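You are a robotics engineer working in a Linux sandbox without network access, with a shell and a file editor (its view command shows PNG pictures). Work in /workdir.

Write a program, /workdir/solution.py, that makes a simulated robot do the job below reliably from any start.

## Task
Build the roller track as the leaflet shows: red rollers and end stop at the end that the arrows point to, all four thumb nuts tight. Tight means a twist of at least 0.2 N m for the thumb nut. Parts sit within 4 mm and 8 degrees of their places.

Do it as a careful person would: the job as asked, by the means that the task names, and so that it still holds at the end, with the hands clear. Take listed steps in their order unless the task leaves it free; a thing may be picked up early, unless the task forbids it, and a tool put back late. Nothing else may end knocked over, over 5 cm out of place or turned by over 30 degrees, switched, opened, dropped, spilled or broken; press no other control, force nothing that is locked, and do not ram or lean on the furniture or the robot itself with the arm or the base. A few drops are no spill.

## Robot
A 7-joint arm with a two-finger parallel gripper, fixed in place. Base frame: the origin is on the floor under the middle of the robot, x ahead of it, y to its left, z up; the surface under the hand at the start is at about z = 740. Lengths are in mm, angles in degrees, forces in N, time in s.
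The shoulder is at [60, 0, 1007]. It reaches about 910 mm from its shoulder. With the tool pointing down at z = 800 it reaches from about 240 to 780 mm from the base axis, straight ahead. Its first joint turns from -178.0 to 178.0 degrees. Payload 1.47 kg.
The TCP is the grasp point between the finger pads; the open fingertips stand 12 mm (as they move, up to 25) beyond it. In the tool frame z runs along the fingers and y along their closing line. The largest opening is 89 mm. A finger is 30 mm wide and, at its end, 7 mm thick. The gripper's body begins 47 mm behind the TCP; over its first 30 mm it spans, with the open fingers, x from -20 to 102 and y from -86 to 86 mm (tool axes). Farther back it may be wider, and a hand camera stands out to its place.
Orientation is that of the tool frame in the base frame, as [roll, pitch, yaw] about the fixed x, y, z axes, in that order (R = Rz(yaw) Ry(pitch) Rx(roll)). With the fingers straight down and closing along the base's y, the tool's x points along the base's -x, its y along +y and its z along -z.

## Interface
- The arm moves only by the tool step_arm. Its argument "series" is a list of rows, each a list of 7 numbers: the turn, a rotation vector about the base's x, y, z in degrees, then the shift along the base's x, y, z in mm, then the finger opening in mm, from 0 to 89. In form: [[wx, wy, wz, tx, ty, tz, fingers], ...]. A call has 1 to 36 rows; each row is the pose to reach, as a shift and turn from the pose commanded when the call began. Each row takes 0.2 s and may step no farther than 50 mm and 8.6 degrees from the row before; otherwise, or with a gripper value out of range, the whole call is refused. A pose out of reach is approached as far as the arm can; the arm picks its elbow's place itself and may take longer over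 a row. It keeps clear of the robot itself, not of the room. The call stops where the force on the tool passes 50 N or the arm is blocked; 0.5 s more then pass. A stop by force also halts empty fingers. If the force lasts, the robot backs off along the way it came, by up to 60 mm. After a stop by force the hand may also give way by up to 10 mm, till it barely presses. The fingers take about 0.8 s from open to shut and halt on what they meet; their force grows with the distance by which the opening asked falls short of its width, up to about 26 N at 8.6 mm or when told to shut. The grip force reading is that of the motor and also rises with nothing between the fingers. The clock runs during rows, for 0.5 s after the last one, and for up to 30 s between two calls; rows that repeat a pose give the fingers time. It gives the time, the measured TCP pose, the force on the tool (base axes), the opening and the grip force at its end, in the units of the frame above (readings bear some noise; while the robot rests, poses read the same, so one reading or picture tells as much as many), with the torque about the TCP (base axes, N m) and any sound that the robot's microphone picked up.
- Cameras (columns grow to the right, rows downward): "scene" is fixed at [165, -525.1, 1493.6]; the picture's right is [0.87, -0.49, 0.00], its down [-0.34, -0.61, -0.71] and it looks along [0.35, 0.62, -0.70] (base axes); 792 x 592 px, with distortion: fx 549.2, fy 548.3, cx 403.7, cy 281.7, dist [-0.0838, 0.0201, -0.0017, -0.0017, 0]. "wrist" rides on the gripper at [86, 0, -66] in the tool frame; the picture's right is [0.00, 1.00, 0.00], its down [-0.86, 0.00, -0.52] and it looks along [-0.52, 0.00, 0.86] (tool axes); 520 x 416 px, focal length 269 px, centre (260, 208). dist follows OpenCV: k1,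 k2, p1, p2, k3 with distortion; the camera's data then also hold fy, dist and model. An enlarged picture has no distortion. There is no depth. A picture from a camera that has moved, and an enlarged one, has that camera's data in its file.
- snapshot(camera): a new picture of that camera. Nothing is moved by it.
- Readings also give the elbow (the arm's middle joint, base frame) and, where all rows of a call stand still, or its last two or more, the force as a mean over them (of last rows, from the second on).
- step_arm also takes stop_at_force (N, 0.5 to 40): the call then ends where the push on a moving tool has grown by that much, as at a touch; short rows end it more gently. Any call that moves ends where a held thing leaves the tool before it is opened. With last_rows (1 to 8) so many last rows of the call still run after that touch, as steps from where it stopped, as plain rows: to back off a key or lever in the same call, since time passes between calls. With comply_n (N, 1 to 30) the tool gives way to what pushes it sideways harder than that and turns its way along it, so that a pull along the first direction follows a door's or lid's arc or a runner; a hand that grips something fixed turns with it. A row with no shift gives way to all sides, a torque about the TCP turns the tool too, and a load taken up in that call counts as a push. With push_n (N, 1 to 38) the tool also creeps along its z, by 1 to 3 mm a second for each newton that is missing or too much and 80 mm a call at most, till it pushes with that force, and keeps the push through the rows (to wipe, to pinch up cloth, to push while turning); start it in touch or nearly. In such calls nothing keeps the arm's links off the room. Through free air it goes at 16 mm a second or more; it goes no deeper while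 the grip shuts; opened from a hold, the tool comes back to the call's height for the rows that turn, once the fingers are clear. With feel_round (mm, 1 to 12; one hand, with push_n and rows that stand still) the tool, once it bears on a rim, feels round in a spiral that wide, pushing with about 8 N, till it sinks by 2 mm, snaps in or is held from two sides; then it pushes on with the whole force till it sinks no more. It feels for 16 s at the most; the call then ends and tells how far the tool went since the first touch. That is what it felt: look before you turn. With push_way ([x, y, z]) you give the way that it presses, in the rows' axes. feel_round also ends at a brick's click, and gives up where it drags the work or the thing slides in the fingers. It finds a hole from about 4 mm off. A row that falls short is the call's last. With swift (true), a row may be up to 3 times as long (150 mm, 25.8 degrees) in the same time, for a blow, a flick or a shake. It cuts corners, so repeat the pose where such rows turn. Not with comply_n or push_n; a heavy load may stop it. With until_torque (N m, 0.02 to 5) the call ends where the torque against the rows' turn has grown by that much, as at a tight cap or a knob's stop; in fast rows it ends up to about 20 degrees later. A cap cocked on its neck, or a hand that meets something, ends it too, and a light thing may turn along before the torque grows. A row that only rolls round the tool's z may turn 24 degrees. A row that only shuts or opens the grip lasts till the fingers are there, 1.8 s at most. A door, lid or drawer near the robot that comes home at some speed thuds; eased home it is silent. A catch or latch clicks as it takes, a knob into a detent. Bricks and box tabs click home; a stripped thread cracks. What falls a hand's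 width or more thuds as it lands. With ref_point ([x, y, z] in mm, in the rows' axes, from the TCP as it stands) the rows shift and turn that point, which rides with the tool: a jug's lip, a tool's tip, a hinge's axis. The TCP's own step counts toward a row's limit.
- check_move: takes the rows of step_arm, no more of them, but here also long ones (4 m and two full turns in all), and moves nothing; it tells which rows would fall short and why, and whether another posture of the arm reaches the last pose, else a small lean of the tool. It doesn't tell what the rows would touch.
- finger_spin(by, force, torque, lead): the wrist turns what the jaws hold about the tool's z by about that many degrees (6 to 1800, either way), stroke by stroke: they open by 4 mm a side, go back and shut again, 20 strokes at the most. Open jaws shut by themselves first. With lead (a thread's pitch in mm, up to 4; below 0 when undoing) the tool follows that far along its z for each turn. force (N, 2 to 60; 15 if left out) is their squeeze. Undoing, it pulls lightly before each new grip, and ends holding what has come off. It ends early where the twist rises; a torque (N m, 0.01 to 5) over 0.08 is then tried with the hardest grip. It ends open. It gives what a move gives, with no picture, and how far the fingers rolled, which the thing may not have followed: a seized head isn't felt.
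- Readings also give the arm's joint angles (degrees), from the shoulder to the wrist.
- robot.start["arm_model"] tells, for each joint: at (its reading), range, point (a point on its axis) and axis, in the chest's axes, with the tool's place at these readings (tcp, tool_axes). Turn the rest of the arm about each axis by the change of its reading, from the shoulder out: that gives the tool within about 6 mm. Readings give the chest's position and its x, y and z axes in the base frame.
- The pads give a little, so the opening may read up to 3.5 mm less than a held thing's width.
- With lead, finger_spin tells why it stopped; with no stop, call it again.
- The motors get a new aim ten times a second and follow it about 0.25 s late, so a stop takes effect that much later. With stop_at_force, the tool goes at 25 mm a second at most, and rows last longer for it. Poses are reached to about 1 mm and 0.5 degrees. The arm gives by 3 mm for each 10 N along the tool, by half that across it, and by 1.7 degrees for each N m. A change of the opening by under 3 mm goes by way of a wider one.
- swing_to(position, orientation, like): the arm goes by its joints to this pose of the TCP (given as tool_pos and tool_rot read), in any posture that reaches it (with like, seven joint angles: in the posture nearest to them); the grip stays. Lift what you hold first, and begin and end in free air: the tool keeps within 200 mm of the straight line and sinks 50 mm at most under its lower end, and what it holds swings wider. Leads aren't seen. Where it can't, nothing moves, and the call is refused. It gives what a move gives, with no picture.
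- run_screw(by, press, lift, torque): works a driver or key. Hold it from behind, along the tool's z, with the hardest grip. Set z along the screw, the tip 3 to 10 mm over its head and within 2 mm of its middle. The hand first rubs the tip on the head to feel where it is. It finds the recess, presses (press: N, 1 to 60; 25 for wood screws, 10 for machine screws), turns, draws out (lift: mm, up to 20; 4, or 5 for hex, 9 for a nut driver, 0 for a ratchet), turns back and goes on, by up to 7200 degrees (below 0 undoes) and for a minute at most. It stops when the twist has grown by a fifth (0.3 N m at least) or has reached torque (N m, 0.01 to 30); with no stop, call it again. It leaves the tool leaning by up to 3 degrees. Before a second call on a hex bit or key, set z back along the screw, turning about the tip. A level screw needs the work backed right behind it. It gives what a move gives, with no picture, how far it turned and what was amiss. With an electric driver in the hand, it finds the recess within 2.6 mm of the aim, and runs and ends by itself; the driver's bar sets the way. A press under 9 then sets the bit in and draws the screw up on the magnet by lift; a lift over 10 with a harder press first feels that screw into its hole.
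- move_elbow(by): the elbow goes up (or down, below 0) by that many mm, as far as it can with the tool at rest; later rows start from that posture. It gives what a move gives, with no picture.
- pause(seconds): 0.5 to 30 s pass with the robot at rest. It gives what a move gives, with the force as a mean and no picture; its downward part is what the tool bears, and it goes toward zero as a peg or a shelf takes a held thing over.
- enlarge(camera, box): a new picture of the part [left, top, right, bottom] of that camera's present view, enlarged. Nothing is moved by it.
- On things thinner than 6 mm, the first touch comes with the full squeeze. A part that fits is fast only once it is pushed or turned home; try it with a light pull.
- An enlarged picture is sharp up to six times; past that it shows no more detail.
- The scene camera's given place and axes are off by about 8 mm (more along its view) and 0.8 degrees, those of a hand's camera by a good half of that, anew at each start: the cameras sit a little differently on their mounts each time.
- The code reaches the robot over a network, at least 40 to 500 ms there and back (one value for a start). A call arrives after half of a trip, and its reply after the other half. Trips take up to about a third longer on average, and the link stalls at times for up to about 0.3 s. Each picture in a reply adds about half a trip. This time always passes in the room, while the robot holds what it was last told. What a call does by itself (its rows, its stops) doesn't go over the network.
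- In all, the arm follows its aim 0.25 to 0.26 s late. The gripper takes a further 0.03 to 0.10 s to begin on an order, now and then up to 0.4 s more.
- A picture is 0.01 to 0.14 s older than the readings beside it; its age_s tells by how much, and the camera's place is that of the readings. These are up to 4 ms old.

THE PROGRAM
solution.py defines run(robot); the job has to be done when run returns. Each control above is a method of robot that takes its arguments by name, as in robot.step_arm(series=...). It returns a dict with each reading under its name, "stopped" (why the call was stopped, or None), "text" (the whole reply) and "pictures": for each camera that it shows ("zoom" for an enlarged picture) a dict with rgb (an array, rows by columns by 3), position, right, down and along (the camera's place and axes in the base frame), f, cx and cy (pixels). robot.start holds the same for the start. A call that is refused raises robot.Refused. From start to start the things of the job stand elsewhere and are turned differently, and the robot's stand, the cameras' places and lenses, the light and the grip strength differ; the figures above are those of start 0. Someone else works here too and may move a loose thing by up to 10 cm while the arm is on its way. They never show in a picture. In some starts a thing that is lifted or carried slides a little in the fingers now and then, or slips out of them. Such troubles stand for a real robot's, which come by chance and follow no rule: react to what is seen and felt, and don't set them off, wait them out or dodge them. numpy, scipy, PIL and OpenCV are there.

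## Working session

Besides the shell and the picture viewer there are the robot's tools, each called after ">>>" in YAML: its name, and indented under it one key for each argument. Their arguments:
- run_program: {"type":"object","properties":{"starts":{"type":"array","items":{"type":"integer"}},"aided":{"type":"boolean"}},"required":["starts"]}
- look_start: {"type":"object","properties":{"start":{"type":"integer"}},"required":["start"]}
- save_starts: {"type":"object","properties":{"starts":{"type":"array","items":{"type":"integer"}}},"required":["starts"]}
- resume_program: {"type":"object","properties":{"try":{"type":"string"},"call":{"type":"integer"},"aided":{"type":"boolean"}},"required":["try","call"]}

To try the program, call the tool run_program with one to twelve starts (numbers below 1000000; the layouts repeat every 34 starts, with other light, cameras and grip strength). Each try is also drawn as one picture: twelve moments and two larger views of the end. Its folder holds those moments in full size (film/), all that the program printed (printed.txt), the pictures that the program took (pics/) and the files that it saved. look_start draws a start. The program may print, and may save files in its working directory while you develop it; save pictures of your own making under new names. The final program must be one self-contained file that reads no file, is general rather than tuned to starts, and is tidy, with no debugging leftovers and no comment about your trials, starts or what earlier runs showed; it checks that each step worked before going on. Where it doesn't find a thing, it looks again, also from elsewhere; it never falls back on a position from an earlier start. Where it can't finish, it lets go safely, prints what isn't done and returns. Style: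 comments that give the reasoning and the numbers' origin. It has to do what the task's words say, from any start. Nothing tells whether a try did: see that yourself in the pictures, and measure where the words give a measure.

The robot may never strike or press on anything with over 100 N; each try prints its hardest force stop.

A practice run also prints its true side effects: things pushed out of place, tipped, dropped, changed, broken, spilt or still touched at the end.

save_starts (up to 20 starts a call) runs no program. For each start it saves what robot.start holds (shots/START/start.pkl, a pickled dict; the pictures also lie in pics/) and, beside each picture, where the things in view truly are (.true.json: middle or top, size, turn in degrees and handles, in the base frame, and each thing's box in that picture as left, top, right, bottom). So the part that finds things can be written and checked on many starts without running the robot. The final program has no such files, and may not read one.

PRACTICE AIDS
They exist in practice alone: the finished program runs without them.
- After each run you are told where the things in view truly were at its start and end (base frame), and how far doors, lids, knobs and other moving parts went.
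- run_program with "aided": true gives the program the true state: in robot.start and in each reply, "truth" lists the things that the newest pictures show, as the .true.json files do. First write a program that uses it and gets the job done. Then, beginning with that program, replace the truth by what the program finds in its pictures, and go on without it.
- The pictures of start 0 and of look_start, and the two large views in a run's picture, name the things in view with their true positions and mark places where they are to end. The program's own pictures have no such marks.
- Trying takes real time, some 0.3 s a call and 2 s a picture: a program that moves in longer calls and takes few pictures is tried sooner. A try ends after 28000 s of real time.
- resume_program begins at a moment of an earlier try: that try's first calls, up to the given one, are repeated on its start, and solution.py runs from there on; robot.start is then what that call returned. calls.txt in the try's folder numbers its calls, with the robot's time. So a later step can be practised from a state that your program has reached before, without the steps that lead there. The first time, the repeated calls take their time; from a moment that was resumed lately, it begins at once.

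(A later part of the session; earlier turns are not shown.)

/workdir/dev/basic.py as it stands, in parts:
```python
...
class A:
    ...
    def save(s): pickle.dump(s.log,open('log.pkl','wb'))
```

>>> run_program:
  starts: [0]
  aided: true

```text
start 0: the program ran to its end; ended at 126 s after 108 calls; force stops 0; side effects: none; picture: runs/004_start0/film.png
truly, at the start (base frame, mm): track base middle [612.0, 96.0, 772.0], turned -87.0 degrees; notched rail middle [565.0, 324.0, 755.0], turned 2.0 degrees; guide bar middle [589.0, 420.0, 753.0], turned -1.0 degrees; notched rail middle [550.0, 369.0, 755.0], turned 0.0 degrees; guide bar middle [551.0, 488.0, 753.0], turned -1.0 degrees; plain roller middle [424.0, -263.0, 759.0], turned 15.0 degrees; plain roller middle [465.0, -252.0, 759.0], turned 15.0 degrees; plain roller middle [546.0, -231.0, 759.0], turned 15.0 degrees; plain roller middle [587.0, -220.0, 759.0], turned 15.0 degrees; plain roller middle [668.0, -199.0, 759.0], turned 15.0 degrees; plain roller middle [708.0, -188.0, 759.0], turned 15.0 degrees; brake roller middle [505.0, -242.0, 759.0], turned 15.0 degrees; brake roller middle [627.0, -210.0, 759.0], turned 15.0 degrees; end stop middle [385.0, -31.0, 750.0], turned -176.0 degrees; sensor bridge middle [458.0, -55.0, 765.0], turned 29.0 degrees; tray sensor middle [497.0, 264.0, 755.0], turned -83.0 degrees
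truly, at the end (base frame, mm): track base middle [612.0, 96.0, 772.0], turned -87.0 degrees; notched rail middle [565.0, 324.0, 755.0], turned 2.0 degrees; guide bar middle [589.0, 420.0, 753.0], turned -1.0 degrees; notched rail middle [550.0, 369.0, 755.0], turned 0.0 degrees; guide bar middle [551.0, 488.0, 753.0], turned -1.0 degrees; plain roller middle [424.0, -263.0, 759.0], turned 15.0 degrees; plain roller middle [465.0, -252.0, 759.0], turned 15.0 degrees; plain roller middle [546.0, -231.0, 759.0], turned 15.0 degrees; plain roller middle [587.0, -220.0, 759.0], turned 15.0 degrees; plain roller middle [668.0, -199.0, 759.0], turned 15.0 degrees; plain roller middle [708.0, -188.0, 759.0], turned 15.0 degrees; brake roller middle [505.0, -242.0, 759.0], turned 15.0 degrees; brake roller middle [627.0, -210.0, 759.0], turned 15.0 degrees; end stop middle [385.0, -31.0, 750.0], turned -176.0 degrees; sensor bridge middle [458.0, -55.0, 765.0], turned 29.0 degrees; tray sensor middle [497.0, 264.0, 755.0], turned -83.0 degrees
2, -0.07, 0.01] g 17.9 0.1 [103.7, -66.0, -92.3, 143.0, -76.7, 69.6, 63.9] None []
go 113.4 [419.4, 80.4, 765.2] [180.0, 0.0, -0.1] F [-0.1, 0.1, 1.3] None M [0.01, -0.01, 0.04] g 17.9 0.1 [104.4, -66.0, -94.2, 143.1, -78.2, 68.6, 64.5] stopped in row 7: the force on the tool changed by as much as was asked; the commanded pose now lies on the row's line, as far along as the tool got ["stopped in row 7: the force on the tool changed by as much as was asked; the commanded pose now lies on the row's line, as far along as the tool got"]
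touch 114.5 [420.4, 80.1, 765.3] [180.0, 0.0, -0.1] F [-0.2, 0.6, 0.5] [0.15, 0.08, 0.14] M [-0.03, -0.01, -0.01] g 17.9 0.0 [104.4, -66.1, -94.3, 142.9, -78.2, 68.6, 64.3] None []
go 116.0 [419.5, 79.0, 774.6] [180.0, 0.0, -0.1] F [0.2, -0.7, -0.4] [-0.21, 0.24, 0.43] M [-0.03, -0.04, 0.0] g 9.8 0.1 [103.4, -65.6, -92.5, 143.2, -76.6, 69.2, 63.7] None []
go 117.9 [419.6, 81.0, 765.2] [180.0, 0.0, -0.1] F [0.0, -0.7, 0.2] None M [-0.01, 0.04, 0.02] g 9.8 0.0 [104.5, -65.6, -94.4, 143.1, -78.0, 68.2, 64.4] stopped in row 7: the force on the tool changed by as much as was asked; the commanded pose now lies on the row's line, as far along as the tool got ["stopped in row 7: the force on the tool changed by as much as was asked; the commanded pose now lies on the row's line, as far along as the tool got"]
touch 119.0 [420.5, 80.3, 764.9] [180.0, 0.0, -0.1] F [0.2, -0.3, -0.6] [0.0, 0.01, 0.02] M [0.04, 0.0, 0.0] g 9.8 0.0 [104.5, -65.6, -94.4, 142.9, -78.0, 68.2, 64.3] None []
go 120.5 [419.0, 79.9, 774.7] [180.0, 0.0, -0.1] F [-0.3, -0.3, 0.1] [0.1, 0.04, 0.14] M [-0.03, 0.0, 0.02] g 0.0 20.8 [103.5, -65.1, -92.5, 143.3, -76.4, 68.9, 63.8] None []
go 122.6 [420.4, 79.8, 764.5] [180.0, 0.0, -0.1] F [0.4, 0.2, 0.1] None M [-0.02, 0.01, -0.01] g 0.0 20.5 [104.6, -65.3, -94.7, 142.9, -77.9, 67.8, 64.2] stopped in row 7: the force on the tool changed by as much as was asked; the commanded pose now lies on the row's line, as far along as the tool got ["stopped in row 7: the force on the tool changed by as much as was asked; the commanded pose now lies on the row's line, as far along as the tool got"]
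touch 123.7 [420.5, 79.8, 764.5] [180.0, 0.0, -0.1] F [-0.4, -0.1, -0.2] [-0.2, -0.2, 0.08] M [0.03, 0.01, 0.01] g 0.0 20.0 [104.6, -65.3, -94.7, 142.9, -77.9, 67.8, 64.2] None []
go 125.5 [420.9, 81.1, 900.3] [180.0, 0.0, -0.1] F [0.2, 0.2, -0.6] None M [-0.02, 0.03, -0.04] g 0.0 20.6 [98.1, -62.9, -70.8, 138.1, -58.2, 81.7, 58.6] None []
```

```bash
cd /workdir; ls runs
```

```text
001_start0
003_start0
004_start0
```

```bash
cd /workdir; cut -c1-200 runs/004_start0/printed.txt | sed -e 's/F \[.*\] g /g /' | cut -c1-150; python3 - <<'EOF'
import pickle,numpy as np
from PIL import Image
L=pickle.load(open('runs/004_start0/log.pkl','rb'))
print([(i,p['tag'],p['rgb'].shape,p['f']) for i,p in enumerate(L)][:4], len(L))
W=Image.new('RGB',(520*3,416*3))
for j,i in enumerate([0,1,3,5,9,13,15,49,53]): W.paste(Image.fromarray(L[i]['rgb']),((j%3)*520,(j//3)*416))
W.save('/tmp/z.png')
EOF
```

```text
swing 2.0 [520.3, 99.4, 1050.0] [-180.0, 0.2, 89.9] g 88.7 0.1 [28.8, -1.8, -16.3, 105.2, -0.7, 76.6, -77.2] None []
go 4.0 [567.3, 147.4, 940.4] [-179.8, -0.2, 130.1] g 88.7 0.0 [27.7, 12.9, -12.6, 105.6, 3.3, 62.1, -116.3] None []
go 6.5 [613.6, 79.1, 952.2] [179.6, -24.9, 90.1] g 88.7 0.1 [13.1, 18.2, -16.4, 99.3, 32.6, 67.7, -106.4] None []
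go 8.3 [611.9, 129.1, 879.7] [-180.0, -0.2, 89.8] g 88.7 0.1 [30.5, 24.5, -20.1, 100.9, 10.1, 56.2, -83.4] None []
go 10.7 [670.6, 155.7, 967.7] [180.0, -0.1, 45.2] g 88.7 0.1 [31.1, 34.9, -25.2, 71.4, 14.6, 76.6, -38.7] None []
go 13.2 [621.6, 97.0, 1000.9] [-179.6, -19.8, -0.2] g 88.7 0.2 [46.0, 5.6, -36.4, 112.6, 0.2, 43.3, 10.4] None []
go 15.6 [669.6, 34.9, 964.9] [180.0, 0.2, -44.8] g 88.7 0.1 [31.6, 34.0, -40.3, 78.2, 22.0, 75.8, 35.5] None []
go 18.2 [612.8, 114.5, 951.7] [-180.0, -25.4, -90.2] g 88.7 0.1 [63.0, 38.5, -57.6, 87.3, 7.0, 75.0, 98.6] None []
go 20.4 [612.6, 63.3, 880.7] [179.9, 0.1, -90.0] g 88.7 0.1 [47.8, 30.1, -48.6, 102.6, 26.1, 59.4, 79.3] None []
go 22.6 [567.2, 43.7, 938.7] [-179.9, 0.2, -129.9] g 88.7 0.2 [64.9, 19.6, -66.3, 110.4, 20.3, 62.8, 120.2] None []
go 24.9 [430.8, -87.0, 909.1] [-179.9, -0.2, -90.1] g 88.7 0.1 [55.7, -30.6, -64.1, 138.8, -32.2, 59.8, 102.7] None []
go 28.5 [406.2, -45.3, 912.2] [179.8, -24.9, 0.1] g 88.7 0.0 [46.0, -61.9, -58.3, 161.9, -67.7, 51.5, 37.3] None []
go 32.1 [429.7, -2.9, 907.5] [-179.8, 0.0, 90.0] g 88.7 0.0 [83.4, -59.0, -69.9, 137.7, -54.9, 79.6, -46.6] None []
go 37.8 [449.0, 178.0, 897.8] [179.5, 0.0, -90.0] g 88.7 0.1 [87.9, -5.6, -62.6, 131.7, -6.0, 51.4, 119.2] None []
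go 41.4 [427.4, 219.3, 900.3] [-179.9, -24.9, 0.2] g 88.7 0.0 [89.9, -21.9, -54.8, 146.9, -57.0, 37.9, 77.7] None []
go 45.0 [450.0, 262.4, 898.4] [-179.6, 0.1, 89.9] g 88.7 0.0 [136.7, -38.5, -92.1, 120.1, -42.7, 65.9, -25.0] None []
go 50.8 [500.1, -284.2, 906.9] [179.9, -0.1, -90.1] g 88.7 0.1 [91.6, -26.9, -116.6, 108.8, -27.7, 61.5, 76.5] None []
go 54.5 [476.8, -242.2, 912.8] [179.6, -25.1, 0.3] g 88.7 0.1 [51.0, -41.2, -83.6, 137.0, -49.3, 34.9, -0.6] None []
go 58.1 [499.4, -199.5, 908.4] [-179.9, -0.2, 89.5] g 88.7 0.0 [81.0, -50.7, -87.8, 115.5, -52.7, 75.8, -77.0] None []
go 63.7 [559.7, 357.0, 906.3] [-179.9, 0.1, -89.7] g 88.7 0.0 [175.3, -46.2, -120.6, 82.6, -40.3, 73.9, 147.6] None []
go 67.1 [536.8, 400.5, 911.8] [179.7, -24.8, -0.1] g 88.7 0.0 [170.2, -45.8, -107.6, 100.3, -73.1, 66.3, 85.5] None []
go 69.9 [552.2, 430.4, 909.6] [175.9, -7.2, 63.4] g 88.7 0.0 [175.2, -70.2, -91.4, 78.8, -75.7, 86.2, 11.1] None ['out of reach, approached as far as 
go 75.0 [470.5, 355.9, 908.0] [179.6, 0.1, -90.0] g 88.7 0.0 [159.5, -54.6, -95.0, 100.8, -55.2, 79.7, 165.4] None []
go 78.7 [446.7, 399.9, 911.2] [-179.8, -25.1, 0.1] g 88.7 0.0 [162.4, -53.3, -90.3, 114.2, -81.6, 77.6, 97.9] None []
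go 82.1 [468.1, 440.4, 908.1] [178.6, -1.5, 83.7] g 88.7 0.1 [175.3, -66.9, -91.1, 87.0, -68.2, 88.7, -1.6] None ['out of reach, approached as far as 
go 85.3 [420.7, 78.5, 902.8] [-180.0, 0.0, -0.1] g 88.7 0.0 [98.9, -66.0, -70.2, 137.7, -59.7, 84.7, 59.5] None []
go 86.9 [418.6, 79.4, 773.3] [-180.0, 0.0, -0.1] g 88.7 0.0 [103.3, -68.6, -92.0, 143.3, -78.4, 71.8, 64.5] None []
go 90.0 [420.7, 81.1, 752.3] [-180.0, 0.0, -0.2] g 88.7 0.5 [105.4, -68.9, -96.2, 142.6, -81.5, 69.7, 65.5] stopped in row 12: the force on the tool c
touch 91.1 [420.7, 81.1, 752.3] [-180.0, 0.0, -0.1] g 88.7 0.1 [105.4, -68.9, -96.2, 142.6, -81.5, 69.7, 65.5] None []
go 92.6 [420.3, 80.2, 774.5] [-180.0, 0.0, -0.1] g 60.0 0.1 [103.7, -67.7, -92.1, 143.0, -77.8, 71.1, 64.3] None []
go 94.9 [420.3, 80.4, 761.2] [-180.0, 0.0, -0.2] g 60.0 0.1 [104.7, -67.9, -94.7, 142.8, -79.8, 69.8, 64.9] stopped in row 9: the force on the tool ch
touch 96.0 [420.3, 80.4, 761.2] [-180.0, 0.0, -0.1] g 60.0 0.0 [104.6, -67.9, -94.7, 142.9, -79.8, 69.8, 64.9] None []
go 97.5 [420.8, 78.9, 774.3] [-180.0, 0.0, -0.1] g 40.0 0.1 [103.5, -67.2, -92.3, 142.9, -77.5, 70.7, 64.0] None []
go 99.6 [419.3, 80.5, 764.0] [-180.0, 0.0, -0.1] g 40.0 0.0 [104.3, -67.3, -94.2, 143.1, -79.1, 69.6, 64.8] stopped in row 7: the force on the tool ch
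touch 100.7 [419.3, 80.5, 764.1] [-180.0, 0.0, -0.1] g 40.0 0.0 [104.3, -67.3, -94.2, 143.1, -79.1, 69.6, 64.8] None []
go 102.2 [419.5, 79.4, 776.1] [-180.0, 0.0, 0.4] g 30.1 0.0 [103.4, -66.8, -91.9, 143.2, -77.0, 70.5, 63.5] None []
go 104.2 [419.7, 79.6, 764.9] [-180.0, 0.0, 0.4] g 30.1 0.0 [104.3, -66.9, -94.1, 143.0, -78.7, 69.3, 64.0] stopped in row 7: the force on the tool ch
touch 105.3 [419.7, 79.6, 764.9] [-180.0, 0.0, 0.4] g 30.1 0.0 [104.2, -66.9, -94.1, 143.0, -78.7, 69.3, 64.0] None []
go 106.7 [420.3, 80.6, 775.4] [180.0, 0.0, -0.1] g 23.9 0.2 [103.7, -66.3, -92.2, 143.0, -76.9, 70.0, 64.1] None []
go 108.8 [420.0, 80.3, 765.2] [180.0, 0.0, -0.1] g 23.9 0.1 [104.4, -66.4, -94.2, 143.0, -78.4, 68.9, 64.5] stopped in row 7: the force on the tool ch
touch 109.9 [420.0, 80.3, 765.2] [180.0, 0.0, -0.1] g 23.9 0.0 [104.4, -66.4, -94.2, 143.0, -78.5, 68.9, 64.5] None []
go 111.4 [420.2, 80.2, 775.2] [180.0, 0.0, -0.1] g 17.9 0.1 [103.7, -66.0, -92.3, 143.0, -76.7, 69.6, 63.9] None []
go 113.4 [419.4, 80.4, 765.2] [180.0, 0.0, -0.1] g 17.9 0.1 [104.4, -66.0, -94.2, 143.1, -78.2, 68.6, 64.5] stopped in row 7: the force on the tool ch
touch 114.5 [420.4, 80.1, 765.3] [180.0, 0.0, -0.1] g 17.9 0.0 [104.4, -66.1, -94.3, 142.9, -78.2, 68.6, 64.3] None []
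go 116.0 [419.5, 79.0, 774.6] [180.0, 0.0, -0.1] g 9.8 0.1 [103.4, -65.6, -92.5, 143.2, -76.6, 69.2, 63.7] None []
go 117.9 [419.6, 81.0, 765.2] [180.0, 0.0, -0.1] g 9.8 0.0 [104.5, -65.6, -94.4, 143.1, -78.0, 68.2, 64.4] stopped in row 7: the force on the tool cha
touch 119.0 [420.5, 80.3, 764.9] [180.0, 0.0, -0.1] g 9.8 0.0 [104.5, -65.6, -94.4, 142.9, -78.0, 68.2, 64.3] None []
go 120.5 [419.0, 79.9, 774.7] [180.0, 0.0, -0.1] g 0.0 20.8 [103.5, -65.1, -92.5, 143.3, -76.4, 68.9, 63.8] None []
go 122.6 [420.4, 79.8, 764.5] [180.0, 0.0, -0.1] g 0.0 20.5 [104.6, -65.3, -94.7, 142.9, -77.9, 67.8, 64.2] stopped in row 7: the force on the tool ch
touch 123.7 [420.5, 79.8, 764.5] [180.0, 0.0, -0.1] g 0.0 20.0 [104.6, -65.3, -94.7, 142.9, -77.9, 67.8, 64.2] None []
go 125.5 [420.9, 81.1, 900.3] [180.0, 0.0, -0.1] g 0.0 20.6 [98.1, -62.9, -70.8, 138.1, -58.2, 81.7, 58.6] None []
[(0, 'top', (416, 520, 3), 269.4), (1, 'base', (416, 520, 3), 269.4), (2, 'basez', (416, 520, 3), 538.8), (3, 'base', (416, 520, 3), 269.4)] 57
```

View /tmp/z.png

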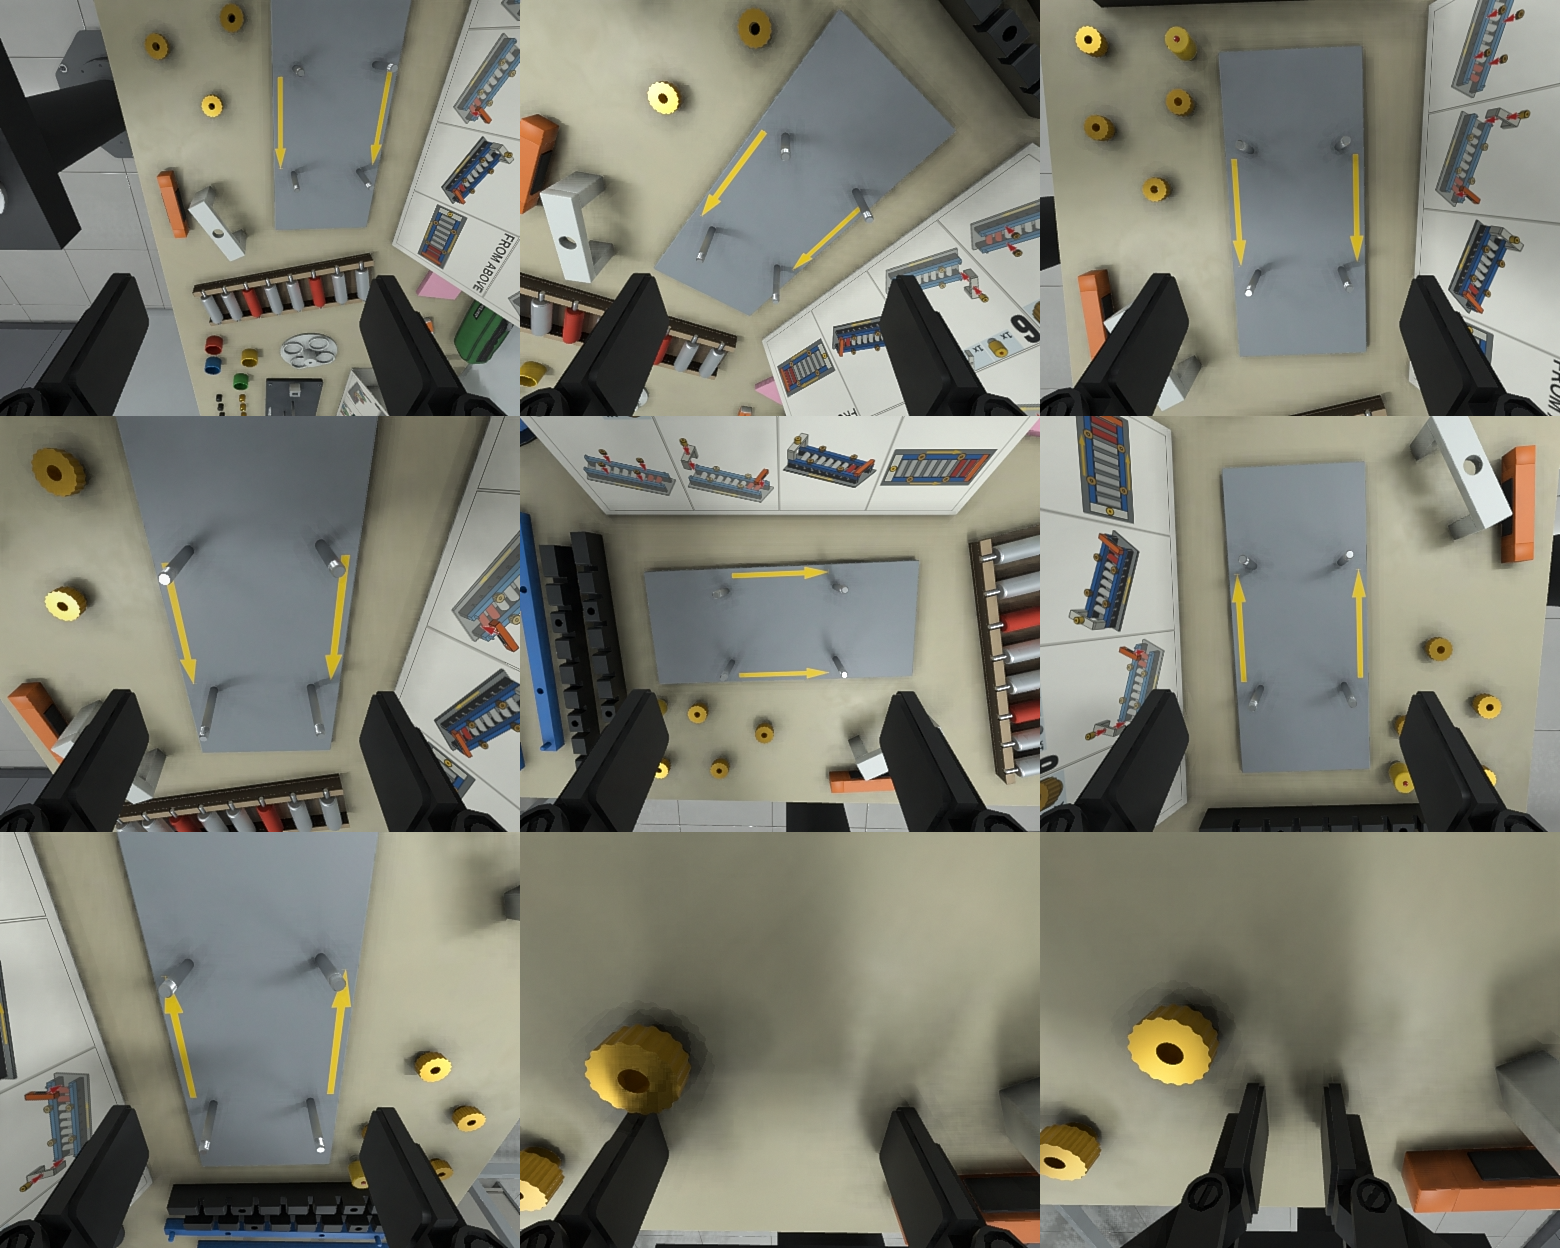

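```bash
cd /workdir; python3 - <<'EOF'
import pickle,numpy as np
from PIL import Image
L=pickle.load(open('runs/004_start0/log.pkl','rb'))
W=Image.new('RGB',(520*3,416*3))
for j,i in enumerate([16,20,22,26,30,32,34,38,46]): W.paste(Image.fromarray(L[i]['rgb']),((j%3)*520,(j//3)*416))
W.save('/tmp/z.png')
EOF
```

```text
(no output)
```

View /tmp/z.png

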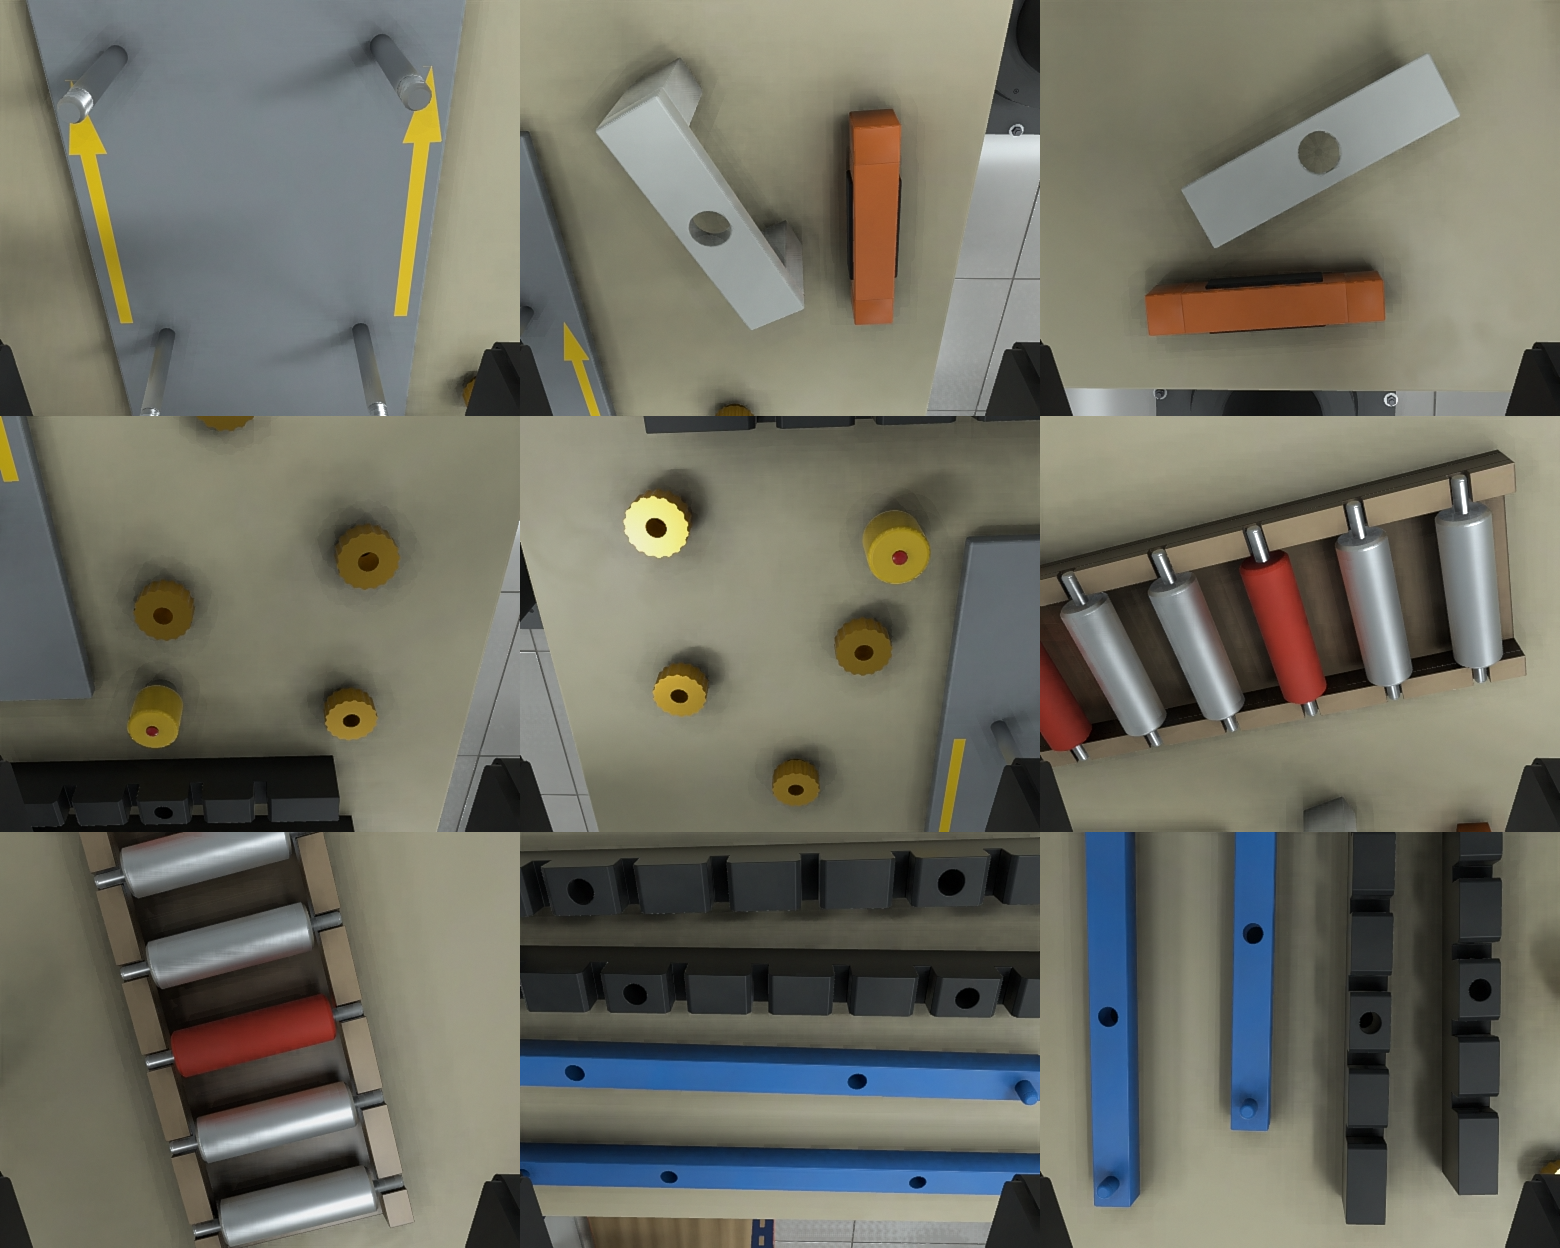

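```bash
cd /workdir; cat > dev/dimfit.py <<'EOF'
"""dev tool: measure part sizes by multi-view edge fitting"""
import numpy as np, cv2, pickle
from scipy.spatial.transform import Rotation as Ro
np.set_printoptions(precision=2,suppress=True,linewidth=160)
class M:
    def __init__(s): s.P=[];s.T=[];s.r=[];s.boxes=[];s.cyls=[]
    def line(s,a,b,n=12,r=0):
        a=np.array(a,float);b=np.array(b,float);t=(np.arange(n)+1)/(n+1)
        s.P.append(a+t[:,None]*(b-a));s.T.append(np.tile((b-a)/np.linalg.norm(b-a),(n,1)));s.r.append(np.full(n,float(r)))
    def loop(s,pts,n=12):
        for i in range(len(pts)): s.line(pts[i-1],pts[i],n)
    def ring(s,c,r,ax=2,n=24):
        e=np.eye(3);u=e[(ax+1)%3];v=e[(ax+2)%3];t=np.arange(n)[:,None]*2*np.pi/n
        s.P.append(np.array(c)+r*(np.cos(t)*u+np.sin(t)*v));s.T.append(-np.sin(t)*u+np.cos(t)*v);s.r.append(np.zeros(n))
    def tube(s,a,b,r,n=12,solid=True):
        s.line(a,b,n,r);s.line(a,b,n,-r)
        if solid: s.cyls.append((np.array(a,float),np.array(b,float),r))
    def box(s,lo,hi,n=12,top=True,bottom=True,sides=True):
        s.boxes.append((np.array(lo,float),np.array(hi,float)))
        c=[(lo[0],lo[1]),(hi[0],lo[1]),(hi[0],hi[1]),(lo[0],hi[1])]
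        if top:s.loop([(*p,hi[2]) for p in c],n)
        if bottom:s.loop([(*p,lo[2]) for p in c],n)
        if sides:
            for p in c:s.line((*p,lo[2]),(*p,hi[2]),4)
    def done(s):
        s.P=np.vstack(s.P);s.T=np.vstack(s.T);s.r=np.concatenate(s.r);return s
    def pts(s,eye):
        w=np.cross(s.T,s.P-eye);w/=np.linalg.norm(w,axis=1)[:,None]+1e-9
        return s.P+s.r[:,None]*w
    def hidden(s,P,eye,e=0.25):
        D=eye-P;h=np.zeros(len(P),bool)
        with np.errstate(all='ignore'):
            for lo,hi in s.boxes:
                a=(lo+e-P)/D;b=(hi-e-P)/D
                h|=np.maximum(np.minimum(a,b).max(1),0)<np.minimum(np.maximum(a,b).min(1),1)
            for a,b,r in s.cyls:
                L=np.linalg.norm(b-a);u=(b-a)/L;Q=P-a;qz=Q@u;dz=D@u;q=Q-qz[:,None]*u;d=D-dz[:,None]*u
                A=(d*d).sum(1);B=(q*d).sum(1);C=(q*q).sum(1)-(r-e)**2;S=np.sqrt(B*B-A*C)
                t0=(e-qz)/dz;t1=(L-e-qz)/dz
                h|=np.maximum(np.maximum((-B-S)/A,np.minimum(t0,t1)),0)<np.minimum(np.minimum((-B+S)/A,np.maximum(t0,t1)),1)
        return h
def cam(p,he):
    R=np.array([p['right'],p['down'],p['along']]).T;U,_,V=np.linalg.svd(R);R=U@V
    return R@Ro.from_rotvec(he[3:6],degrees=True).as_matrix(),p['position']+R@he[:3]
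PIX=0.5
def proj(p,R,c,X,he):
    Y=(X-c)@R;f=p['f']*(1+(he[6]/100 if len(he)>6 else 0));return Y[:,:2]/Y[:,2:]*f+np.array([p['cx'],p['cy']])-PIX
def fmask(p):
    h,w=p['rgb'].shape[:2];m=np.zeros((h,w),np.uint8);k=p['f']/269.4
    for sg in(-1,1):
        poly=np.array([(260+sg*x,y) for x,y in((85,300),(100,255),(150,255),(300,416),(150,440))],float)
        cv2.fillPoly(m,[np.int32((poly-(260,208))*k+(p['cx'],p['cy']))],1)
    return m
def find(img,uv,n,rng,sig):
    k=np.arange(-int(rng)-2,int(rng)+3);t=np.c_[-n[:,1],n[:,0]];pr=0
    for o in(-1,0,1):
        g=(uv+o*t)[:,None]+k[None,:,None]*n[:,None];pr=pr+cv2.remap(img,g[...,0].astype('f'),g[...,1].astype('f'),cv2.INTER_CUBIC)/3
    G=np.linalg.norm(pr[:,2:]-pr[:,:-2],axis=2);lev=(pr[:,2:]+pr[:,:-2]).mean(2)/2+25;k=k[1:-1]
    pk=(G[:,1:-1]>=G[:,2:])&(G[:,1:-1]>G[:,:-2]);S=(G/lev)[:,1:-1]
    sc=pk*(S>0.08)*np.minimum(S,0.6)**.7*np.exp(-.5*(k[1:-1]/sig)**2);j=sc.argmax(1);i=np.arange(len(j))
    a,b,c=G[i,j],G[i,j+1],G[i,j+2]
    return k[j+1]+0.5*(a-c)/np.minimum(a-2*b+c,-1e-6),sc[i,j]>0
def fit(L,model,par,free,he,fit_he=False,rngs=(14,10,7,5,3,2,2),verbose=True,perview=False):
    par=dict(par);he=np.array(he,float);imgs=[cv2.GaussianBlur(p['rgb'].astype('f'),(0,0),0.6) for p in L];ms=[fmask(p) for p in L]
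    def ev(par,he,full=False):
        m=model(par).done();Rp=Ro.from_euler('xyz',[par.get('roll',0),par.get('pitch',0),par['yaw']],degrees=True).as_matrix();t=np.array([par['x'],par['y'],par['z']]);out=[]
        for p,mk in zip(L,ms):
            R,c=cam(p,he);eye=(c-t)@Rp;P=m.pts(eye);uv=proj(p,R,c,P@Rp.T+t,he)
            if not full: out.append(uv);continue
            d=proj(p,R,c,(P+.1*m.T)@Rp.T+t,he)-uv;d/=np.linalg.norm(d,axis=1)[:,None]+1e-12;h,w=mk.shape
            ok=(uv>8).all(1)&(uv<(w-8,h-8)).all(1)&~m.hidden(P,eye)&((P@Rp.T+t-c)@R[:,2]>10);ii=np.where(ok)[0];ok[ii]=mk[uv[ii,1].astype(int),uv[ii,0].astype(int)]==0
            out.append((uv,np.c_[-d[:,1],d[:,0]],ok))
        return out
    for rng in rngs:
        o=ev(par,he,True);obs=[]
        for img,(uv,n,ok) in zip(imgs,o):
            i=np.where(ok)[0]
            if not len(i): obs.append((i,uv[i],n[i]));continue
            d,g=find(img,uv[i],n[i],rng,rng*.6);i=i[g];obs.append((i,uv[i]+d[g,None]*n[i],n[i]))
        res=lambda par,he:[((uv[i]-m)*n).sum(1) for uv,(i,m,n) in zip(ev(par,he),obs)]
        for it in range(3):
            r=np.concatenate(res(par,he));J=[]
            for k in free: J.append((np.concatenate(res({**par,k:par[k]+.01},he))-r)/.01)
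            if fit_he:
                for k in range(len(he)): J.append((np.concatenate(res(par,he+.01*np.eye(len(he))[k]))-r)/.01)
            J=np.array(J).T;w=1/(1+(r/(rng*.25))**2)**2
            H=J.T@(w[:,None]*J)+1e-2*np.eye(J.shape[1]);dx=-np.linalg.solve(H,J.T@(w*r))
            for k,v in zip(free,dx):par[k]+=v
            if fit_he:he=he+dx[len(free):]
    rs=res(par,he)
    if verbose:
        print({k:round(float(par[k]),2) for k in free});print('he',he,'med res',np.array([np.median(abs(r)) if len(r) else -1 for r in rs]))
    return par,he,ev(par,he,True)
def draw(L,o,name='/tmp/z.png',cols=3,k=1):
    ims=[]
    for p,(uv,n,ok) in zip(L,o):
        im=cv2.resize(p['rgb'],None,fx=k,fy=k,interpolation=cv2.INTER_CUBIC)
        for q in uv[ok]: cv2.circle(im,tuple(np.int32(((q+.5)*k-.5)*8)),6,(255,0,255),-1,cv2.LINE_AA,3)
        ims.append(im)
    while len(ims)%cols: ims.append(ims[0]*0)
    cv2.imwrite(name,np.vstack([np.hstack(ims[i:i+cols]) for i in range(0,len(ims),cols)])[...,::-1])
EOF
cat > /tmp/t1.py <<'EOF'
import sys; sys.path.insert(0,'/workdir/dev')
from dimfit import *
L=pickle.load(open('/workdir/runs/004_start0/log.pkl','rb'))
def plate(q):
    m=M();m.box((-q['L']/2,-q['W']/2,0),(q['L']/2,q['W']/2,q['t']),n=40,bottom=False,sides=False);return m
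B=[p for p in L if p['tag']=='base']
par=dict(x=612,y=96,z=740,yaw=-87,L=340,W=150,t=6)
par,he,o=fit(B,plate,par,['x','y','yaw','t'],np.zeros(6),True,rngs=(14,14,10,7,5,3,2,2))
# orthophotos at plate top
ims=[]
for p in [L[4],L[14],L[10]]:
    R,c=cam(p,he);xs,ys=np.meshgrid(np.arange(-100,100,.2),np.arange(-80,80,.2));a=np.radians(par['yaw'])
    X=np.c_[(par['x']+xs*np.cos(a)-ys*np.sin(a)).ravel(),(par['y']+xs*np.sin(a)+ys*np.cos(a)).ravel(),np.full(xs.size,740+par['t'])]
    uv=proj(p,R,c,X,he).reshape(*xs.shape,2).astype('f');im=cv2.remap(p['rgb'],uv[...,0],uv[...,1],cv2.INTER_CUBIC);ims.append(im)
    y=(im[...,0].astype(int)-im[...,2]>100)
    for half in (ys<0,ys>0):
        m=y&half;print(xs[m].min(),xs[m].max(),[(x0,round(ys[m&(abs(xs-x0)<.1)].min(),1),round(ys[m&(abs(xs-x0)<.1)].max(),1)) for x0 in (-30,10,20,24,26,28,30,34,40) if (m&(abs(xs-x0)<.1)).any()])
cv2.imwrite('/tmp/z.png',ims[0][...,::-1])
EOF
python3 /tmp/t1.py
```

```text
{'x': 611.91, 'y': 96.3, 'yaw': -87.05, 't': 9.82}
he [ 2.39 -2.84  2.06 -0.07 -0.33 -0.74] med res [0.2  0.13 0.2  0.15 0.12 0.23 0.17 0.22 0.19]
-59.19999999999942 57.80000000000223 [(-30, np.float64(-68.4), np.float64(-63.4)), (10, np.float64(-68.4), np.float64(-63.4)), (20, np.float64(-68.4), np.float64(-63.4)), (24, np.float64(-68.4), np.float64(-63.4)), (26, np.float64(-68.4), np.float64(-63.2)), (28, np.float64(-68.4), np.float64(-63.4)), (30, np.float64(-68.6), np.float64(-63.2)), (34, np.float64(-72.2), np.float64(-59.8)), (40, np.float64(-70.6), np.float64(-61.2))]
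-58.99999999999942 57.60000000000224 [(-30, np.float64(63.6), np.float64(68.2)), (10, np.float64(63.4), np.float64(68.4)), (20, np.float64(63.2), np.float64(68.4)), (24, np.float64(63.2), np.float64(68.4)), (26, np.float64(63.2), np.float64(68.4)), (28, np.float64(63.2), np.float64(68.4)), (30, np.float64(63.2), np.float64(68.4)), (34, np.float64(59.4), np.float64(72.0)), (40, np.float64(61.0), np.float64(70.6))]
-59.99999999999943 57.80000000000223 [(-30, np.float64(-68.4), np.float64(-63.0)), (10, np.float64(-68.4), np.float64(-63.0)), (20, np.float64(-68.4), np.float64(-63.0)), (24, np.float64(-68.4), np.float64(-63.0)), (26, np.float64(-68.4), np.float64(-63.0)), (28, np.float64(-68.4), np.float64(-63.0)), (30, np.float64(-68.8), np.float64(-62.6)), (34, np.float64(-72.0), np.float64(-59.6)), (40, np.float64(-70.6), np.float64(-61.0))]
-59.99999999999943 57.40000000000225 [(-30, np.float64(63.4), np.float64(68.8)), (10, np.float64(63.2), np.float64(68.6)), (20, np.float64(63.4), np.float64(68.6)), (24, np.float64(63.4), np.float64(68.8)), (26, np.float64(63.2), np.float64(68.6)), (28, np.float64(63.4), np.float64(68.8)), (30, np.float64(62.8), np.float64(69.2)), (34, np.float64(59.6), np.float64(72.2)), (40, np.float64(61.2), np.float64(70.6))]
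-59.39999999999942 56.80000000000223 [(-30, np.float64(-68.0), np.float64(-63.2)), (10, np.float64(-68.2), np.float64(-63.2)), (20, np.float64(-68.2), np.float64(-63.4)), (24, np.float64(-68.2), np.float64(-63.2)), (26, np.float64(-68.2), np.float64(-63.2)), (28, np.float64(-68.2), np.float64(-63.2)), (30, np.float64(-68.6), np.float64(-63.0)), (34, np.float64(-71.8), np.float64(-59.8)), (40, np.float64(-70.4), np.float64(-61.2))]
-59.599999999999426 57.200000000002234 [(-30, np.float64(63.4), np.float64(68.4)), (10, np.float64(63.4), np.float64(68.6)), (20, np.float64(63.4), np.float64(68.6)), (24, np.float64(63.4), np.float64(68.6)), (26, np.float64(63.4), np.float64(68.6)), (28, np.float64(63.4), np.float64(68.4)), (30, np.float64(63.2), np.float64(68.8)), (34, np.float64(59.6), np.float64(72.0)), (40, np.float64(61.2), np.float64(70.6))]
```

View /tmp/z.png

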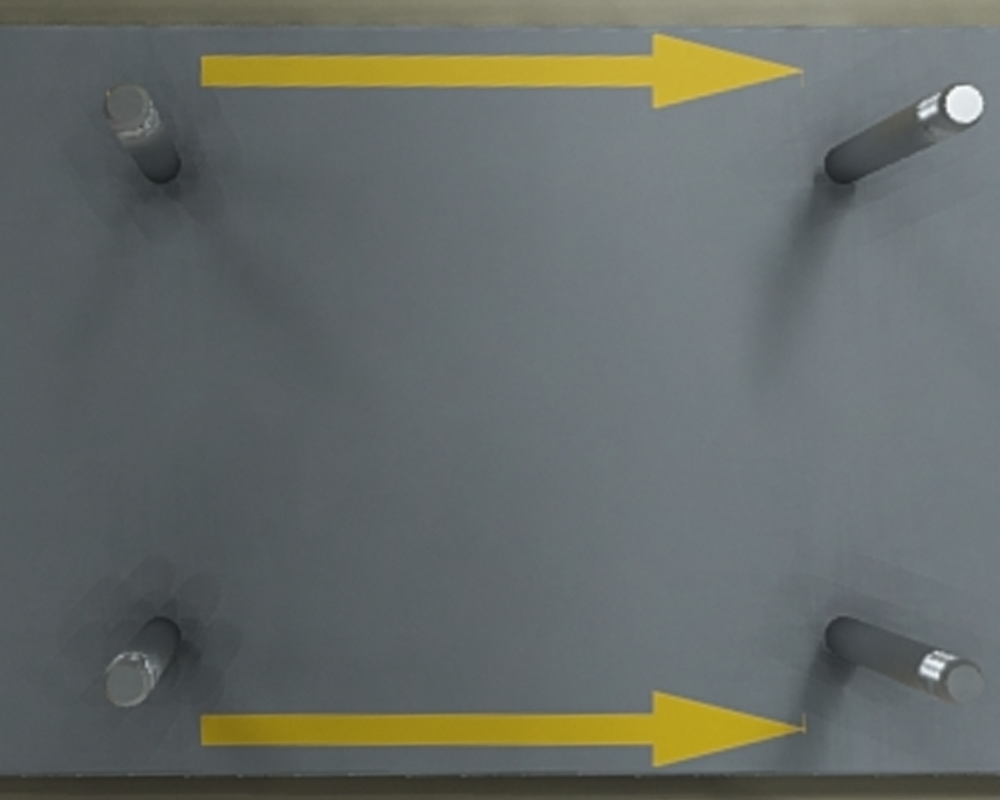

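```bash
cd /workdir; cat > /tmp/t2.py <<'EOF'
import sys; sys.path.insert(0,'/workdir/dev')
import dimfit
from dimfit import *
L=pickle.load(open('/workdir/runs/004_start0/log.pkl','rb'))
def base(q):
    m=M();t=q['t'];m.box((-q['L']/2,-q['W']/2,0),(q['L']/2,q['W']/2,t),n=40,bottom=False,sides=False)
    for s in(-1,1):
        y=s*q['ay'];w=q['aw'];h=q['ah'];x0=q['a0'];x1=q['a1'];x2=q['a2']
        m.line((x0,y-w,t),(x1,y-w,t),20);m.line((x0,y+w,t),(x1,y+w,t),20);m.line((x0,y-w,t),(x0,y+w,t),3)
        for k in(-1,1):
            m.line((x1,y+k*h,t),(x2,y,t),8);m.line((x1,y+k*h,t),(x1,y+k*w,t),2)
            c=(k*q['sx'],s*q['sy'])
            m.tube((*c,t),(*c,q['sh']-8),q['sr']);m.ring((*c,q['sh']),q['tr'],n=12)
    return m
B=[p for p in L if p['tag'] in('base','basez')]
par=dict(x=611.9,y=96.3,z=740,yaw=-87.05,L=340,W=150,t=9.8,ay=66,aw=3,ah=7.5,a0=-60,a1=30.5,a2=60,sx=68,sy=47,sh=66,sr=4,tr=3.3)
for pix in (0.5,0):
  dimfit.PIX=pix
  par,he,o=fit(B,base,par,[k for k in par if k!='z'],[ 2.39,-2.84,2.06,-0.07,-0.33,-0.74],True,rngs=(7,5,3,2,2))
dimfit.PIX=.5
par,he,o=fit(B,base,par,[k for k in par if k!='z'],[*he,0],True,rngs=(3,2,2))
par,he,o=fit(B,base,par,[k for k in par if k!='z'],he[:6],True,rngs=(3,2,2))
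for i in range(0,18,2):
    q,_,_=fit(B[i:i+2],base,par,['x','y','z','yaw','roll','pitch'] if par.update(roll=0,pitch=0) is None else 0,he,False,rngs=(3,2,2),verbose=False);print(np.array([q[k]-par[k] for k in ['x','y','z','yaw','roll','pitch']]))
pickle.dump((par,he),open('/tmp/he.pkl','wb'))
EOF
python3 /tmp/t2.py
```

```text
{'x': 612.03, 'y': 96.17, 'yaw': -87.26, 'L': 338.35, 'W': 148.73, 't': 10.4, 'ay': 65.51, 'aw': 3.02, 'ah': 7.5, 'a0': -59.98, 'a1': 29.92, 'a2': 60.72, 'sx': 68.02, 'sy': 46.99, 'sh': 65.15, 'sr': 3.97, 'tr': 2.92}
he [ 2.51 -3.76  3.22 -0.23 -0.36 -0.54] med res [0.21 0.14 0.17 0.32 0.25 0.2  0.09 0.14 0.12 0.11 0.11 0.21 0.16 0.14 0.11 0.09 0.12 0.13]
{'x': 612.03, 'y': 96.2, 'yaw': -87.14, 'L': 338.68, 'W': 148.9, 't': 10.23, 'ay': 65.58, 'aw': 3.02, 'ah': 7.52, 'a0': -60.02, 'a1': 29.95, 'a2': 60.8, 'sx': 68.09, 'sy': 47.03, 'sh': 65.07, 'sr': 3.97, 'tr': 2.91}
he [ 2.41 -3.84  3.14 -0.3  -0.28 -0.66] med res [0.11 0.3  0.29 0.21 0.25 0.24 0.09 0.22 0.24 0.1  0.17 0.45 0.21 0.12 0.2  0.12 0.15 0.15]
{'x': 612.03, 'y': 96.19, 'yaw': -87.24, 'L': 339.15, 'W': 149.1, 't': 10.46, 'ay': 65.67, 'aw': 3.03, 'ah': 7.52, 'a0': -60.11, 'a1': 30.0, 'a2': 60.89, 'sx': 68.17, 'sy': 47.1, 'sh': 65.32, 'sr': 3.98, 'tr': 2.91}
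he [ 2.55 -3.66  3.19 -0.21 -0.37 -0.56 -0.25] med res [0.2  0.14 0.17 0.32 0.24 0.21 0.08 0.15 0.12 0.12 0.1  0.2  0.15 0.14 0.12 0.1  0.11 0.14]
{'x': 612.03, 'y': 96.18, 'yaw': -87.25, 'L': 338.34, 'W': 148.74, 't': 10.41, 'ay': 65.51, 'aw': 3.02, 'ah': 7.5, 'a0': -59.98, 'a1': 29.92, 'a2': 60.71, 'sx': 68.02, 'sy': 46.99, 'sh': 65.16, 'sr': 3.97, 'tr': 2.91}
he [ 2.51 -3.74  3.22 -0.23 -0.36 -0.54] med res [0.21 0.14 0.17 0.31 0.25 0.19 0.08 0.14 0.12 0.11 0.11 0.21 0.15 0.14 0.11 0.09 0.12 0.14]
[ 0.03  0.17  0.11  0.02 -0.01  0.16]
[-0.21 -0.1  -0.04  0.    0.07  0.04]
[ 0.01  0.36 -0.    0.02  0.04  0.06]
[ 0.04 -0.1   0.05  0.    0.    0.08]
[ 0.06  0.1  -0.05  0.   -0.08  0.05]
[-0.22  0.05 -0.28  0.04 -0.02  0.05]
[ 0.04  0.1  -0.05 -0.01 -0.14  0.11]
[-0.01  0.12  0.01 -0.01 -0.04  0.11]
[-0.06 -0.14  0.08  0.    0.04  0.05]
```

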